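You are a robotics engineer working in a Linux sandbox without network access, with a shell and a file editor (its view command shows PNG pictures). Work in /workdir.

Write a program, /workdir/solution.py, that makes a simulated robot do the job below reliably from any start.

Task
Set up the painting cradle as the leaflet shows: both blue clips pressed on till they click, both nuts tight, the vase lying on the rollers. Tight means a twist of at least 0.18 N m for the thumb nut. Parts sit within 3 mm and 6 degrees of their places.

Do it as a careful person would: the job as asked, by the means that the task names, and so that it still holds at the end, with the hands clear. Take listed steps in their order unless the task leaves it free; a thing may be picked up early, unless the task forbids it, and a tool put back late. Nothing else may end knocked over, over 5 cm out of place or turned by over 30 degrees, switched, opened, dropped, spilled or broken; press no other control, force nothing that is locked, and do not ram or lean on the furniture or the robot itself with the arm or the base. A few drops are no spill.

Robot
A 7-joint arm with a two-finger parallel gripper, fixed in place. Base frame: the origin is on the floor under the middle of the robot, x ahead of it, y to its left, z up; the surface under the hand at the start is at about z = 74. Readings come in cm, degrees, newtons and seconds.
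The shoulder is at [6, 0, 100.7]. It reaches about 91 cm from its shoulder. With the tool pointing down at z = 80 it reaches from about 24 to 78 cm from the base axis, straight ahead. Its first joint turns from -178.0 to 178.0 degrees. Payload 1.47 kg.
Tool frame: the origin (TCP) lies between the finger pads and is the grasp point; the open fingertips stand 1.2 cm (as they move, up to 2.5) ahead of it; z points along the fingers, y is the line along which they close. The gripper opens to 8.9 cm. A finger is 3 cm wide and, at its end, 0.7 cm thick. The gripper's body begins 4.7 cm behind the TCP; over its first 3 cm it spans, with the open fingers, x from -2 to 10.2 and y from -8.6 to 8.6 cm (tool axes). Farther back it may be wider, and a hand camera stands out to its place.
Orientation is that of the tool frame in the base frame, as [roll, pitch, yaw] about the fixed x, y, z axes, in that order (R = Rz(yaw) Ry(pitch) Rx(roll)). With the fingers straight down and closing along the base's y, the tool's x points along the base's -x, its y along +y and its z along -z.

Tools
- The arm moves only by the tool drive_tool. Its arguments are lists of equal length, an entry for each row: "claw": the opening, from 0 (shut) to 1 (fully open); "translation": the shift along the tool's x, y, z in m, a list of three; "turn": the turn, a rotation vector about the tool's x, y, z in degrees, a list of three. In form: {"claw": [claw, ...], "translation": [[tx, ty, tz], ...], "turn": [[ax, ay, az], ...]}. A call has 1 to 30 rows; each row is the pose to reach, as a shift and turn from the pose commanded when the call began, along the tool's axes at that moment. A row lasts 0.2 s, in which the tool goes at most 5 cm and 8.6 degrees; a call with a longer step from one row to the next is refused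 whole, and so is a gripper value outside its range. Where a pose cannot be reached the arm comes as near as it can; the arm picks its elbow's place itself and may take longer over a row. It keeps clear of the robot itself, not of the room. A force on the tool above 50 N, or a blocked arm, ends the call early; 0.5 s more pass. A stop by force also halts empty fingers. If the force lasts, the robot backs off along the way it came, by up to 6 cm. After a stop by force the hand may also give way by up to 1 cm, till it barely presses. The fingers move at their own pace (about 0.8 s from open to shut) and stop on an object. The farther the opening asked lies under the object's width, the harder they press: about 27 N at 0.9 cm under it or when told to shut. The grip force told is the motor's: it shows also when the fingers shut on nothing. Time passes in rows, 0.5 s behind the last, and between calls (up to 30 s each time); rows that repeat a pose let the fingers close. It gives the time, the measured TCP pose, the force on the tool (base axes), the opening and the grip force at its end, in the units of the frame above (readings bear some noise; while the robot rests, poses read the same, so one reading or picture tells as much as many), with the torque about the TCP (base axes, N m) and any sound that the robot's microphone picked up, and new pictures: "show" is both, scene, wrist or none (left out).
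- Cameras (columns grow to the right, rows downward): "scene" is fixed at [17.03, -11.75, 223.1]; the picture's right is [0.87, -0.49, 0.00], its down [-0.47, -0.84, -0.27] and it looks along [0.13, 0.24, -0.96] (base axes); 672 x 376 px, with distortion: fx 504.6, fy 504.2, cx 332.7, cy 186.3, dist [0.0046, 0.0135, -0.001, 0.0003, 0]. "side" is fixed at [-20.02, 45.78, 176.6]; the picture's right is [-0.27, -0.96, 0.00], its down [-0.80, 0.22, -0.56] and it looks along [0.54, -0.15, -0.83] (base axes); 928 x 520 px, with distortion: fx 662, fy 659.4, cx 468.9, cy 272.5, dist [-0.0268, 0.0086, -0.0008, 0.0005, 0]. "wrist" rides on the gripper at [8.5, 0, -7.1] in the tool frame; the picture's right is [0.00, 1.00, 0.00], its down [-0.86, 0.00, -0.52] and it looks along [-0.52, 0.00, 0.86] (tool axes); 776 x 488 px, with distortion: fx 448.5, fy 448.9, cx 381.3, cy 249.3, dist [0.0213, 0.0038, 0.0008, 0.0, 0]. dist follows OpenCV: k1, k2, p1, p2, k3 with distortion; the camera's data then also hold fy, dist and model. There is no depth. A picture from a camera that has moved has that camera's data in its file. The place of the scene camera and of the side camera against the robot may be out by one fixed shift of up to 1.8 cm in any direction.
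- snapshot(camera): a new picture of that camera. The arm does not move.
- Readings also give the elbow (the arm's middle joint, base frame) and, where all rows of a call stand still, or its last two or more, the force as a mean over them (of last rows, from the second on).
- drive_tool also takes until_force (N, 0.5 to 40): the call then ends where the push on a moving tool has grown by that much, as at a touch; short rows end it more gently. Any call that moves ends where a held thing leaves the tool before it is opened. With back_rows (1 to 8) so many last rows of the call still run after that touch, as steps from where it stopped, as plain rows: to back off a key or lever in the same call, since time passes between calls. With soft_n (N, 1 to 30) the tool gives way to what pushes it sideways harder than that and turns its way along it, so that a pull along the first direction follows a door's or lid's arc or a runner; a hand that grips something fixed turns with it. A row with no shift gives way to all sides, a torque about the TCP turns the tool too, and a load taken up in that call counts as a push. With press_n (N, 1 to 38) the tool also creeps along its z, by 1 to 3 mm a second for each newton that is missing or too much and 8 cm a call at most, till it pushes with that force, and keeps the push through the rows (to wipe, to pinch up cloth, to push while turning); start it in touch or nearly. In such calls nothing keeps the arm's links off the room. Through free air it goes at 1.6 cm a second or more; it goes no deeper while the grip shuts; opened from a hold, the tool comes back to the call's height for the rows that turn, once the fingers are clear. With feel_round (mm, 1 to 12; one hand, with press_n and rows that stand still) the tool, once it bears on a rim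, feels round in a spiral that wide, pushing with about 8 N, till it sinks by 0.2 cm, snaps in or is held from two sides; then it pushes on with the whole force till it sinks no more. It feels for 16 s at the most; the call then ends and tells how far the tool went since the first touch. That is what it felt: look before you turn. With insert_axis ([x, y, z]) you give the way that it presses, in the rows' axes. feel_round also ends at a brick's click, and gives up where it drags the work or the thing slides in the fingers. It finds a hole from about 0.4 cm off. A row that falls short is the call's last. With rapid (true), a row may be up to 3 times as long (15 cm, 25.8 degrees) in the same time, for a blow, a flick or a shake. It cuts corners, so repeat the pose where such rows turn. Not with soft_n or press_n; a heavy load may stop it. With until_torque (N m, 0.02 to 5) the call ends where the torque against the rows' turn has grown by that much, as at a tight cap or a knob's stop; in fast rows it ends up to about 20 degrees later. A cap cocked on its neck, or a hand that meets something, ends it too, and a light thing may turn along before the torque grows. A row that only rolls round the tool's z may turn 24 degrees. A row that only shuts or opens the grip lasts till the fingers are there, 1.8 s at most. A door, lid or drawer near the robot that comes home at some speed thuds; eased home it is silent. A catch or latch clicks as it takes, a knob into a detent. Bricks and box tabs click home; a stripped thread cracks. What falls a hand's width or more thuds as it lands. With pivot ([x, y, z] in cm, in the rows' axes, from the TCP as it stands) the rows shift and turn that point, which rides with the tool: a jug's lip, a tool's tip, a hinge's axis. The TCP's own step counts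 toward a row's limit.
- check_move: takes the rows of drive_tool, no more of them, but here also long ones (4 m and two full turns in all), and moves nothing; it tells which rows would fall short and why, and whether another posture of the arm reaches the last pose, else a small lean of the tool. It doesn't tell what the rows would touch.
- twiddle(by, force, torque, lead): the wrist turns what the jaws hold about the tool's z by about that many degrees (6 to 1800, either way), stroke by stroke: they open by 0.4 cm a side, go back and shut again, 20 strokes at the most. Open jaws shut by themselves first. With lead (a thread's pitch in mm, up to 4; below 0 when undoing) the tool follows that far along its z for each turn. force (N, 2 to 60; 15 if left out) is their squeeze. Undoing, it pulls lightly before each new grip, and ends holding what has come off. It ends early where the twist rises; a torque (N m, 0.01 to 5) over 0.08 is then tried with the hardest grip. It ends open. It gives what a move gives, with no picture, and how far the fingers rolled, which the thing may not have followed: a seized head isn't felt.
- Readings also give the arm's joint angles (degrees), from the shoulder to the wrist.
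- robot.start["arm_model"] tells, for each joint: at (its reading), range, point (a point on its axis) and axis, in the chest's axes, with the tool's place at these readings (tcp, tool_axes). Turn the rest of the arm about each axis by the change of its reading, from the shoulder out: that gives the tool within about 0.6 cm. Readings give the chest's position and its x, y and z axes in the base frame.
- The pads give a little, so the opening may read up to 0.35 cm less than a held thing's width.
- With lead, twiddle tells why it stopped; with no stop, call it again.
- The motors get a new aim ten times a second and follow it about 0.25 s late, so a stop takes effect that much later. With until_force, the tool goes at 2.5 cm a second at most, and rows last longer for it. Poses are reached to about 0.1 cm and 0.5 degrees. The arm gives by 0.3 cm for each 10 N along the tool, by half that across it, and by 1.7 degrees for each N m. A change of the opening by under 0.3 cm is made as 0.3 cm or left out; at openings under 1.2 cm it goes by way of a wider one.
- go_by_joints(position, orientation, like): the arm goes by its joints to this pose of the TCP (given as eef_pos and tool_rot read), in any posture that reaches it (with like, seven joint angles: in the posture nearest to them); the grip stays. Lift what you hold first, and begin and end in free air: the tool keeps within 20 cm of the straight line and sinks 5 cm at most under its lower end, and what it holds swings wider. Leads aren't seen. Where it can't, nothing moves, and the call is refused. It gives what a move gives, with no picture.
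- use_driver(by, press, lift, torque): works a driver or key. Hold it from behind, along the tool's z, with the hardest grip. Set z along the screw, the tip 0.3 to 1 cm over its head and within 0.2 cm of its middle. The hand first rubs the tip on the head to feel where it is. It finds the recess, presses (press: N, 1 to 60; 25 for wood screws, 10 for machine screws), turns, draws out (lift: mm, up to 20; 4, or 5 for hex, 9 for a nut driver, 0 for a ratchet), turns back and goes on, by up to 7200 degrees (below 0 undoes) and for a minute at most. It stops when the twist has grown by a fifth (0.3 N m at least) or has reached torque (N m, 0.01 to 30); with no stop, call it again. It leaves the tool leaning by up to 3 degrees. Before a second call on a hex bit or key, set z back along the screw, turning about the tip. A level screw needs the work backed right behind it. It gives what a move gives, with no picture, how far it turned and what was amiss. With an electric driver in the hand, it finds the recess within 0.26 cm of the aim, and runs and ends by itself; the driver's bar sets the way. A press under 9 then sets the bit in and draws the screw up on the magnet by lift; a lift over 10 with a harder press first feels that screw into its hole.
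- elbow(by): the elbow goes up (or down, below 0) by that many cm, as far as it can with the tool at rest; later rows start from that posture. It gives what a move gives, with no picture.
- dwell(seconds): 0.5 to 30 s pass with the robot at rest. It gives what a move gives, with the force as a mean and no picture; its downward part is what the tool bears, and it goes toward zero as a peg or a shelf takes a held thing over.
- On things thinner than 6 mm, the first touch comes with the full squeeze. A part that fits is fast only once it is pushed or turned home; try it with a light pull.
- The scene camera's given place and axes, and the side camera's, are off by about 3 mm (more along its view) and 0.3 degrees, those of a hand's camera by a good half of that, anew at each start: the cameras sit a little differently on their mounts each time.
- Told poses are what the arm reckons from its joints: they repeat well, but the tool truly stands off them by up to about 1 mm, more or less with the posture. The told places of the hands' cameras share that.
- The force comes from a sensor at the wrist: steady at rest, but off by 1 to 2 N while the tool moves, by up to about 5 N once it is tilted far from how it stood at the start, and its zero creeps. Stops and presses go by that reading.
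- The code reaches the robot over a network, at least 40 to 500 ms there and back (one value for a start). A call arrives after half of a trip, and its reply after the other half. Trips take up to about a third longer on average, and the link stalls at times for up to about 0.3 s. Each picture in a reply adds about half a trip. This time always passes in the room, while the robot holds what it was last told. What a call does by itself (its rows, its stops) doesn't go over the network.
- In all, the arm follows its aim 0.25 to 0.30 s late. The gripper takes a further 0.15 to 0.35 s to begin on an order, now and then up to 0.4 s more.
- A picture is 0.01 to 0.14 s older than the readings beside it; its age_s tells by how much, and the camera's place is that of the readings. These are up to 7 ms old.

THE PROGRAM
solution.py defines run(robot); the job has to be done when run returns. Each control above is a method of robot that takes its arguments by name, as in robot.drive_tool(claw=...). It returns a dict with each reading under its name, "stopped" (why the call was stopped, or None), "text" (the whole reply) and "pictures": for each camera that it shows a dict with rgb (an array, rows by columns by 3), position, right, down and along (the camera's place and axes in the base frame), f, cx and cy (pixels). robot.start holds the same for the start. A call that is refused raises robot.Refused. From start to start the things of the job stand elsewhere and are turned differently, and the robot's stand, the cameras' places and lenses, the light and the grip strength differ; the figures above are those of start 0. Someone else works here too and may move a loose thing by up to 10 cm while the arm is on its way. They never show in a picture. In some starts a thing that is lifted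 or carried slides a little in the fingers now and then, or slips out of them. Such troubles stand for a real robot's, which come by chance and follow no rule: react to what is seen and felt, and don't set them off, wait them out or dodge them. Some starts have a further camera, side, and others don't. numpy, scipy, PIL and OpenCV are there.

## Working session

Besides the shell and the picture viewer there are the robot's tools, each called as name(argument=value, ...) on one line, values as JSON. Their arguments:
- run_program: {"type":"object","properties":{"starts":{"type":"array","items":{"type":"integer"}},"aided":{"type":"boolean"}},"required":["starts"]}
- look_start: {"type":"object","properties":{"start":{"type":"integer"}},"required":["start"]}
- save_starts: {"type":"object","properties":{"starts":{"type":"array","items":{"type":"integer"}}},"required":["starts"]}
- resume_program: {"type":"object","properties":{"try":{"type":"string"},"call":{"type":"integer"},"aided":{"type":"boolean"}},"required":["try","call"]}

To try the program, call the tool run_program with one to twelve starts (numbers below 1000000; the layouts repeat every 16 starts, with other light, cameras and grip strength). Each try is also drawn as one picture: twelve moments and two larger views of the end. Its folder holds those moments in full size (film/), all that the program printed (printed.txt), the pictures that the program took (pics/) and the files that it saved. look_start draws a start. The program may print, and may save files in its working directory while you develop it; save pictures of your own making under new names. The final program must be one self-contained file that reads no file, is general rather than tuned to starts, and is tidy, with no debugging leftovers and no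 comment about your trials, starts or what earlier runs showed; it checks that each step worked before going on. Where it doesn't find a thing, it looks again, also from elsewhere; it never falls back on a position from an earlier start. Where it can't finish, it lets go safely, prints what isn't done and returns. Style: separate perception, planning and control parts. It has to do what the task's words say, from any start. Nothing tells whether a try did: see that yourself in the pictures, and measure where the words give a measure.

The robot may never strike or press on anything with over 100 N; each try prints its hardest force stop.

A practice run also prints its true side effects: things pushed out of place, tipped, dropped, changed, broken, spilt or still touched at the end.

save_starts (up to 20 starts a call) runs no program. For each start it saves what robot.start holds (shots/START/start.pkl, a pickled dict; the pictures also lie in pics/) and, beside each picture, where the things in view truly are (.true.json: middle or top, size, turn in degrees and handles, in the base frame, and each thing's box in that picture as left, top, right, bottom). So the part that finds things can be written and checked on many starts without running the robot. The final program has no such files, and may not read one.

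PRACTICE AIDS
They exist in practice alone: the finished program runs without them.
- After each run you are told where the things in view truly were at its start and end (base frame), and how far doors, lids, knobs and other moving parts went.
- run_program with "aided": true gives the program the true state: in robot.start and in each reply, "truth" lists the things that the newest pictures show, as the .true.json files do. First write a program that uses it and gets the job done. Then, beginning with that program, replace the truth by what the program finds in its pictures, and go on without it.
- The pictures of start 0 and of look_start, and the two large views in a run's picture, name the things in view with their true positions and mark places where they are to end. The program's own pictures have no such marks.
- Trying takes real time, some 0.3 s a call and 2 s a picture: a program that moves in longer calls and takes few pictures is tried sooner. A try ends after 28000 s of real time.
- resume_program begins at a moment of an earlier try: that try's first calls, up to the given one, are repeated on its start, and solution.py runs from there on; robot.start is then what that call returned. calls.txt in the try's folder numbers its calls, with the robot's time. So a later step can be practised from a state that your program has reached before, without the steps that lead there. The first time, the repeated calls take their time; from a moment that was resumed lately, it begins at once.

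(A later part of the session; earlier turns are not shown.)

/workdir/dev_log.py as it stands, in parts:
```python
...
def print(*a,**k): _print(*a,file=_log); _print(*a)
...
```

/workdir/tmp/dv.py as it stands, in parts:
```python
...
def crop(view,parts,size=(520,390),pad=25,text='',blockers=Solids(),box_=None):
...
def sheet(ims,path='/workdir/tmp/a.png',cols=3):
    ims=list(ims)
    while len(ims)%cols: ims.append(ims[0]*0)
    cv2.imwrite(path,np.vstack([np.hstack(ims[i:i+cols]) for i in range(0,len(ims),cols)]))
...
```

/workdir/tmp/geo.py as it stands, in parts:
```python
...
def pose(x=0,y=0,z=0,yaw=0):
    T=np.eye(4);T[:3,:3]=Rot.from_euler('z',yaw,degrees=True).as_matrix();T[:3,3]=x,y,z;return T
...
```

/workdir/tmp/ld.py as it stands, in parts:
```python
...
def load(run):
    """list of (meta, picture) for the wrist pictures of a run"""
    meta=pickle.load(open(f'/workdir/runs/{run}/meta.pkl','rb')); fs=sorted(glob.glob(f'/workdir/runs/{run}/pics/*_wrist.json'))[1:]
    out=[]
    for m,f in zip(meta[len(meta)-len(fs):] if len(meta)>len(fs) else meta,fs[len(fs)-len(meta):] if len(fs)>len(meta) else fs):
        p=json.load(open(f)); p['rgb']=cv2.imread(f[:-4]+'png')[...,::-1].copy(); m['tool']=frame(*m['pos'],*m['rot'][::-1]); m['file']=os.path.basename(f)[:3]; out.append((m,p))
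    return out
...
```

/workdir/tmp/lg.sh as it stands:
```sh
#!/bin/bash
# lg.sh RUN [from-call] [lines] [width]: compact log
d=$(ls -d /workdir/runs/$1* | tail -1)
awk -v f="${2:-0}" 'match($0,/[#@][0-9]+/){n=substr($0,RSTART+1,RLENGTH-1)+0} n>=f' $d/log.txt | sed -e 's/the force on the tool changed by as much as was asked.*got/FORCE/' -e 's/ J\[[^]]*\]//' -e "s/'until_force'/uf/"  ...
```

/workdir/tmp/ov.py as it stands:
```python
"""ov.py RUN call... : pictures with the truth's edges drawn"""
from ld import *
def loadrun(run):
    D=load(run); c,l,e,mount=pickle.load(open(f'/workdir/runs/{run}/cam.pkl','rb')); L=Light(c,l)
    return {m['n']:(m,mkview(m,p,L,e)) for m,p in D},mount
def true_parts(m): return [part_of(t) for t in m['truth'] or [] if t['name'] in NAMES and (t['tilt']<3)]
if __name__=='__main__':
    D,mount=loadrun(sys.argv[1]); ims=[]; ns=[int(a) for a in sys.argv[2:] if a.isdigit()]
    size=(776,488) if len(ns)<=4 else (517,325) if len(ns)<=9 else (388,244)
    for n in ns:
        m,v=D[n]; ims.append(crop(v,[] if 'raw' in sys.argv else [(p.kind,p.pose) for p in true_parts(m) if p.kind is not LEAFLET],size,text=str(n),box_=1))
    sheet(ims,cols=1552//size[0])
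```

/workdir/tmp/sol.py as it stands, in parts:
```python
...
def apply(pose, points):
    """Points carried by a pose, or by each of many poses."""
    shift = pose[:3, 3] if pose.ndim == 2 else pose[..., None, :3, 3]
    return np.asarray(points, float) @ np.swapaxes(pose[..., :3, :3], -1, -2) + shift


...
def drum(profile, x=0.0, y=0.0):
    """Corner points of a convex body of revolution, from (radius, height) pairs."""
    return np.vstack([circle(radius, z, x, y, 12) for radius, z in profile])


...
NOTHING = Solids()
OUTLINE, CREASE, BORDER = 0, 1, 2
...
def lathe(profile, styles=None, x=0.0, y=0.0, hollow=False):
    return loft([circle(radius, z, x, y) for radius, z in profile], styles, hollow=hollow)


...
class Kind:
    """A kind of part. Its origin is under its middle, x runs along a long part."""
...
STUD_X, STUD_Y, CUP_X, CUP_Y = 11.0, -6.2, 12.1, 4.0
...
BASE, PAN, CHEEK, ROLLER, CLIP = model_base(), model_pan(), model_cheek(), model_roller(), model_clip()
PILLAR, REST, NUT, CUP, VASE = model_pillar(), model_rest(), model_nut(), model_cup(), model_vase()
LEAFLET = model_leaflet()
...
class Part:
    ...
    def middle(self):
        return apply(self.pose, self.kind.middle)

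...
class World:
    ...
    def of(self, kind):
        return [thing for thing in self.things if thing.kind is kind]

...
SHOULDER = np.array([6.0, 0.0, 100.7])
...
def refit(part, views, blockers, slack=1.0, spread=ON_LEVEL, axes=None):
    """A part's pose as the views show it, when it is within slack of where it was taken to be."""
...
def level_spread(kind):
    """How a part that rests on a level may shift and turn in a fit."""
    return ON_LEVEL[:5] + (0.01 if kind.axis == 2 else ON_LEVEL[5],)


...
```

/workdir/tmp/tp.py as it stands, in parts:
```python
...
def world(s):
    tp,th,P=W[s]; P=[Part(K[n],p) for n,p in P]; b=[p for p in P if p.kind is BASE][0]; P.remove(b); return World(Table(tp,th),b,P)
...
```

View /workdir/tmp/a.png

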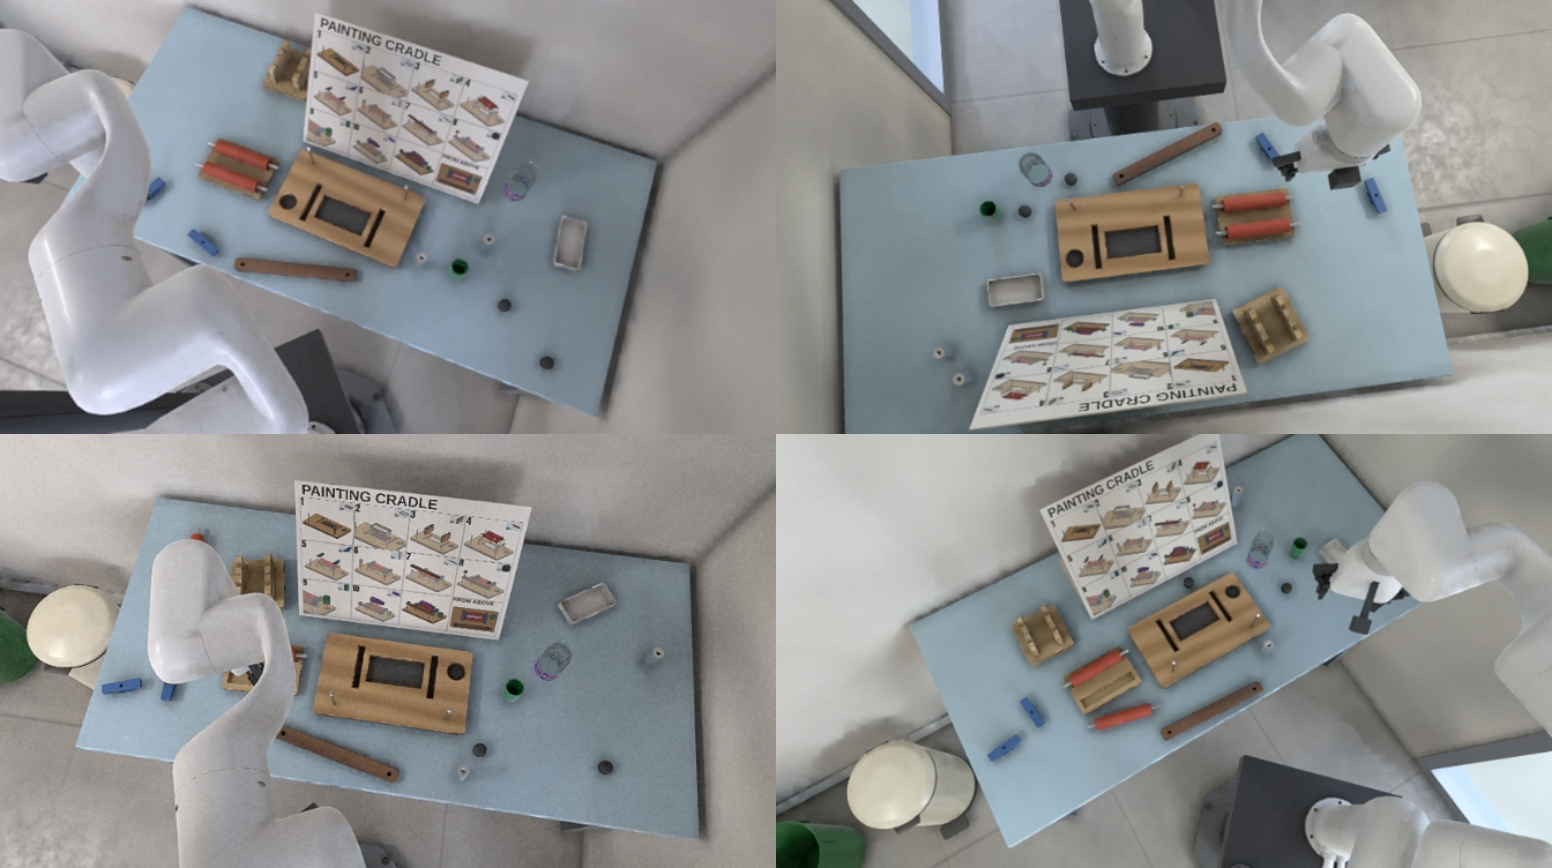

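```bash
cd /workdir && grep -h -B1 "twidd" runs/01[456]_start8/log.txt | cut -c1-420; python - <<'E'
import sys; sys.path.insert(0,'tmp')
from tp import *
for s in sorted(W):
    w=world(s); L=w.of(LEAFLET)[0]
    st=apply(inv(L.pose)@w.base.pose,[[-STUD_X,STUD_Y,0],[STUD_X,STUD_Y,0]])
    ch=[apply(inv(L.pose),c.middle)[:2].round(1).tolist() for c in w.of(CHEEK)]
    print(s,'studs',st[:,:2].round(1).tolist(),'cheeks',ch,'r base',norm(w.base.middle[:2]-SHOULDER[:2]).round(), 'leaflet in T',apply(inv(w.table.pose),L.pose[:3,3])[:2].round(1),w.table.half.round(1))
E
```

```text
short 0.6117836253834099 [ 0.03 -0.07  0.61]
  #213 twidd 0 {'by': 1080,'lead': 1.0,'torque': 0.25} t520 p[26.75,38.03,86.05] r[179.6,0.0,-45.4] F[0.3,0.2,-0.1] w3.82 g0.0 J[26,3,35,133,-2,45,108] fingers rolled: 1080.0 | strokes: 7
--
short 0.595659184859727 [-0.11  0.01  0.6 ]
  #229 twidd 0 {'by': 1080,'lead': 1.0,'torque': 0.25} t609 p[42.29,22.48,86.08] r[179.6,-0.9,-115.0] F[0.5,0.3,0.2] w3.86 g0.0 J[17,2,15,134,-1,46,147] fingers rolled: 970.0 | strokes: 6
0 studs [[-9.3, -19.8], [12.6, -19.1]] cheeks [[-32.7, 1.2], [-26.7, 1.5]] r base 48.0 leaflet in T [-1.1  5.5] [60.5 29.3]
1 studs [[-11.0, -21.7], [11.0, -21.7]] cheeks [[-38.1, -1.8], [-32.1, -1.5]] r base 48.0 leaflet in T [0.6 7.7] [60.5 29.3]
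2 studs [[-12.5, -19.9], [9.5, -20.3]] cheeks [[-35.4, -0.8], [-29.6, 0.3]] r base 47.0 leaflet in T [1.2 6.4] [59.5 29. ]
3 studs [[5.8, -5.6], [-16.2, -4.8]] cheeks [[-33.0, 15.4], [-27.1, 15.4]] r base 50.0 leaflet in T [4.8 4.5] [60.5 29.3]
4 studs [[-16.8, -22.1], [5.2, -22.1]] cheeks [[-33.9, 5.3], [-28.2, 7.2]] r base 41.0 leaflet in T [5.3 8.4] [60. 29.]
5 studs [[-14.2, -17.8], [7.6, -20.5]] cheeks [[-33.6, 4.8], [-27.6, 4.2]] r base 49.0 leaflet in T [0.9 5.5] [60.5 29.3]
6 studs [[11.6, -7.3], [-10.2, -4.3]] cheeks [[-35.0, 0.3], [-29.5, 2.7]] r base 52.0 leaflet in T [0.1 7.7] [60.1 29.3]
8 studs [[-11.1, -21.6], [10.9, -21.6]] cheeks [[-32.5, -2.1], [-26.4, -1.9]] r base 48.0 leaflet in T [0.2 7.7] [60.1 29.3]
9 studs [[-12.4, -19.4], [9.6, -20.5]] cheeks [[-37.3, 3.4], [-31.4, 3.8]] r base 55.0 leaflet in T [0.3 6.5] [60.5 29.7]
10 studs [[10.5, -8.0], [-11.4, -6.4]] cheeks [[-31.3, 0.1], [-25.3, 0.1]] r base 43.0 leaflet in T [-0.  8.] [60.5 29. ]
11 studs [[-9.1, -21.4], [12.9, -20.2]] cheeks [[-34.1, 3.2], [-28.2, 3.7]] r base 53.0 leaflet in T [-0.6  6.6] [60.8 29.7]
13 studs [[-17.7, -19.0], [4.3, -19.4]] cheeks [[-35.3, 4.8], [-29.4, 5.6]] r base 46.0 leaflet in T [5.9 5.6] [60. 29.]
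14 studs [[-10.5, -18.5], [11.5, -18.9]] cheeks [[-33.7, 4.8], [-27.9, 5.9]] r base 48.0 leaflet in T [-0.6  5.5] [60.1 29.3]
15 studs [[-11.0, -21.7], [11.0, -21.7]] cheeks [[-35.9, 1.9], [-30.0, 1.8]] r base 53.0 leaflet in T [0.1 7.4] [60.8 29.7]
```

```bash
cd /workdir && grep -n "^>" runs/014_start8/log.txt | tr '\n' ';' | cut -c1-1500; tmp/lg.sh 014 176 22 150; python tmp/ov.py 014_start8 $(python -c "
import pickle
m=pickle.load(open('runs/014_start8/meta.pkl','rb')); print(*[x['n'] for x in m if 181<x['n']<200][:4], 251, 254)")
```

```text
1:> survey @0;35:> take @36 drip pan cost0.9 lean0/0 open8.0/6.8;46:> put @45 drip pan cost0.9 lean0/0 open8.0/6.8;56:> take @53 slotted cheek cost0.6 lean0/0 open3.8/2.6;66:> put @61 slotted cheek cost0.6 lean0/0 open3.8/2.6;77:> take @69 slotted cheek cost0.5 lean5/5 open3.8/2.6;87:> put @77 slotted cheek cost0.5 lean5/5 open3.8/2.6;98:> take @85 rubber roller cost0.6 lean0/0 open5.4/4.2;109:> put @94 rubber roller cost0.6 lean0/0 open5.4/4.2;119:> take @102 rubber roller cost1.4 lean0/0 open5.4/3.4;129:> put @110 rubber roller cost1.4 lean0/0 open5.4/3.4;138:> take @117 keeper clip cost1.4 lean15/15 open4.6/3.4;148:> put @125 keeper clip cost1.4 lean15/15 open4.6/3.4;158:> take @133 keeper clip cost2.8 lean30/30 open4.6/3.4;168:> put @141 keeper clip cost2.8 lean30/30 open4.6/3.4;179:> take @150 rest pillar cost0.3 lean5/5 open4.8/3.6;189:> put @158 rest pillar cost0.3 lean5/5 open4.8/3.6;198:> take @165 rest pillar cost0.3 lean0/0 open4.8/3.6;210:> put @175 rest pillar cost0.3 lean0/0 open4.8/3.6;219:> take @182 hand rest cost0.9 lean5/5 open5.4/4.2;229:> put @190 hand rest cost0.9 lean5/5 open5.4/4.2;239:> take @198 thumb nut cost0.6 lean0/0 open5.1/3.9;250:> put @207 thumb nut cost0.6 lean0/0 open5.1/3.9;261:> take @216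 thumb nut cost0.7 lean0/0 open5.1/3.9;271:> put @224 thumb nut cost0.7 lean0/0 open5.1/3.9;281:> take @232 brush cup cost0.5 lean5/5 open6.2/5.0;292:> put @241 brush cup cost0.5 lean5/5 open6.2/5.0;303:> take @249 vase cost1.8 lean72/18 open7.6/6.4;311:>
  #176 d17  t382 p[42.33,22.38,90.86] r[179.9,0.2,-59.9] F[0.2,0.2,-0.3] w2.18 g22.9 
    @177 sight_held rest pillar s0.81 d[ 0.04 -0.07  0.06 -0.08 -0.05  0.01] err[ 0.12 -0.03  0.1 ] 0.0 tilt0
    @177 put cradle base s0.96 d[ 0.02  0.06  0.   -0.   -0.    0.05] err[ 0.02 -0.02  0.06] 0.0 tilt0
  #178 d2  t384 p[42.35,22.47,89.92] r[-179.9,0.0,-59.9] F[0.1,0.2,-0.2] w2.18 g22.6 
  #179 d29 {uf: 8} t390 p[42.33,22.5,81.29] r[-179.9,0.0,-60.0] F[-0.2,0.1,0.5] w2.18 g22.4 stopped in row 29: FORCE
short -0.03656089341733093 [-0.05  0.03 -0.04]
  #180 d1  t392 p[42.33,22.5,81.29] r[-179.9,0.0,-60.0] F[0.2,0.4,0.3] w3.59 g0.0 
  #181 d6  t394 p[42.41,22.49,88.34] r[-179.9,0.0,-59.9] F[0.1,0.5,-0.1] w3.59 g0.1 
> take @182 hand rest cost0.9 lean5/5 open5.4/4.2
  #183 d11  t398 p[27.29,27.32,84.22] r[179.8,5.2,-41.0] F[0.2,0.2,0.2] w5.38 g0.1 
    @184 take hand rest s0.74 d[-0.13  0.   -0.   -0.   -0.    0.1 ] err[-0.09  0.07  0.01] 0.5 tilt0
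  #185 d2  t399 p[27.09,27.27,83.24] r[-179.8,4.9,-40.4] F[0.2,0.3,0.1] w5.38 g0.1 
  #186 d21 {uf: 8} t404 p[26.7,27.71,77.22] r[-179.8,4.9,-40.4] F[0.0,0.2,0.1] w5.38 g0.0 
    @187 take hand rest s0.58 d[ 0.29 -0.13 -0.   -0.   -0.   -0.16] err[ 0.2  -0.06  0.01] 0.3 tilt0
  #188 d1  t406 p[26.7,27.7,77.23] r[179.7,5.2,-40.5] F[0.1,0.1,0.5] w2.81 g22.8 
    @189 take hand rest s0.66 d[ 0.24 -0.2  -0.    0.    0.   -0.  ] err[ 0.28 -0.11  0.01] 0.5 tilt0
    @189 sight_held hand rest s0.88 d[ 0.28 -0.3   0.27 -0.27 -0.19 -0.25] err[ 0.57 -0.41  0.28] 0.3 tilt0
  #190 d5  t408 p[26.67,27.68,79.73] r[179.8,5.3,-40.5] F[0.2,0.2,-0.5] w2.81 g22.9 
> put @190 hand rest cost0.9 lean5/5 open5.4/4.2
  #191 d21  t414 p[31.86,27.92,89.95] r[-179.8,-0.3,44.7] F[0.1,0.1,-0.4] w2.81 g22.4 
  #192 d20  t418 p[37.54,27.16,88.86] r[179.9,5.0,134.7] F[0.2,0.1,-0.3] w2.81 g22.6 
    @193 sight_held hand rest s0.97 d[-0.12  0.19  0.26  0.21  0.09 -0.19] err[-0.35  0.37  0.3 ] -0.5 tilt0
```

View /workdir/tmp/a.png

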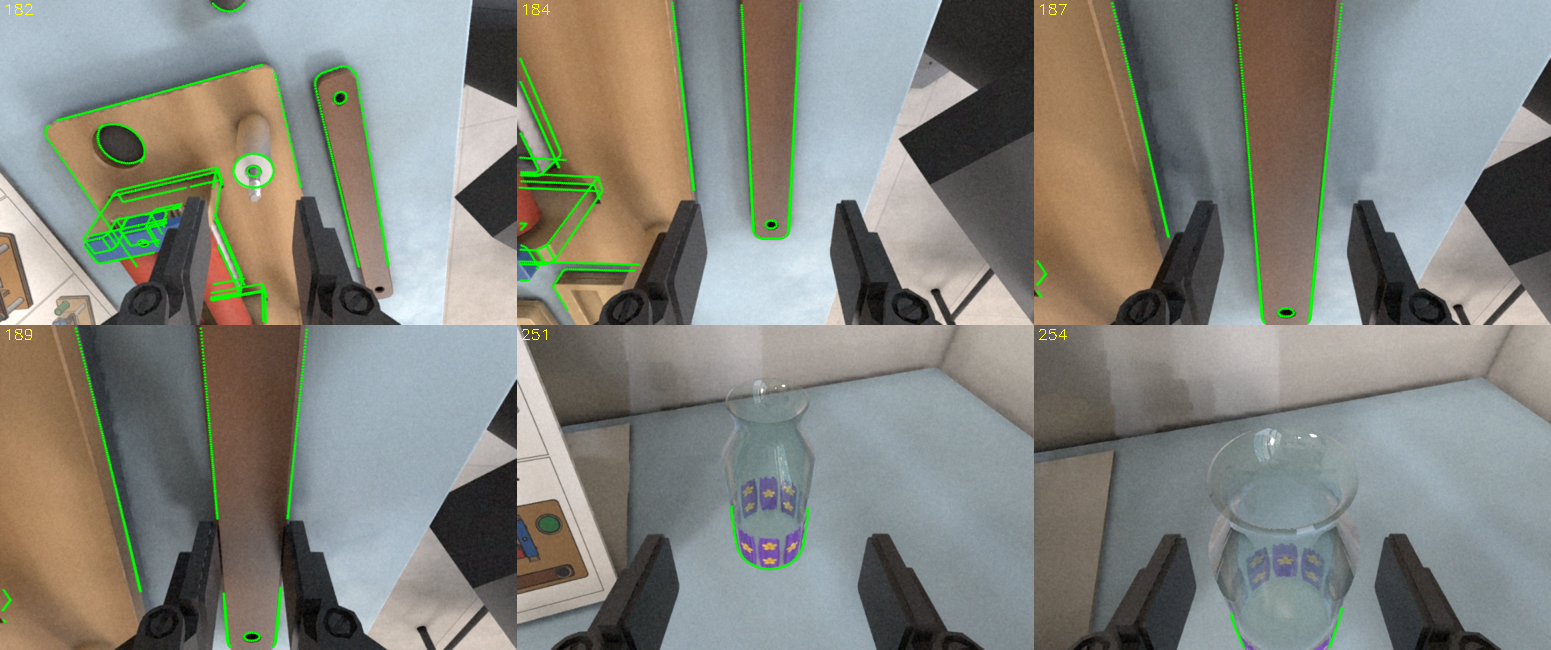

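```bash
cd /workdir && cat > tmp/t9.py <<'E'
from ov import *
D,mount=loadrun('014_start8')
def make(d):
    e=lathe([(d[0],0),(d[0],4.8)])+lathe([(d[1],.5),(d[1],4.8)],[OUTLINE,OUTLINE],hollow=True)
    return Kind("brush cup","green",e,[drum([(1.8,0),(1.8,4.8)])],3.6,3.5,axis=2)
ims=[]
for n in (235,238,240,243):
    if n not in D: print(n,sorted(D)[-12:]); continue
    m,v=D[n]; p=[q for q in true_parts(m) if q.kind is CUP][0]
    for name,k in (('old',CUP),('outer',Kind("c","green",lathe([(1.8,0),(1.8,4.8)]),[drum([(1.8,0),(1.8,4.8)])])),('both',make([1.8,1.62]))):
        f=refit(Part(k,p.pose),[v],NOTHING,.4,level_spread(CUP)); print(n,name,round(f.score,2),(f.pose-p.pose)[:3,3])
    ims.append(crop(v,[(make([1.8,1.62]),p.pose)],(388,388)))
sheet(ims,cols=4)
E
python tmp/t9.py
```

```text
235 old 0.65 [-0.153  0.01   0.   ]
235 outer 0.68 [ 0.016  0.06  -0.   ]
235 both 0.83 [-0.007  0.053 -0.   ]
238 old 0.58 [-0.197  0.013  0.   ]
238 outer 0.61 [-0.025  0.057 -0.   ]
238 both 0.73 [-0.04   0.054 -0.   ]
240 old 0.6 [-0.216  0.057 -0.   ]
240 outer 0.62 [-0.036  0.073 -0.   ]
240 both 0.8 [-0.052  0.075 -0.   ]
243 old 0.66 [-0.08   0.051  0.   ]
243 outer 0.65 [ 0.01  0.07 -0.  ]
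243 both 0.77 [0.016 0.082 0.   ]
```

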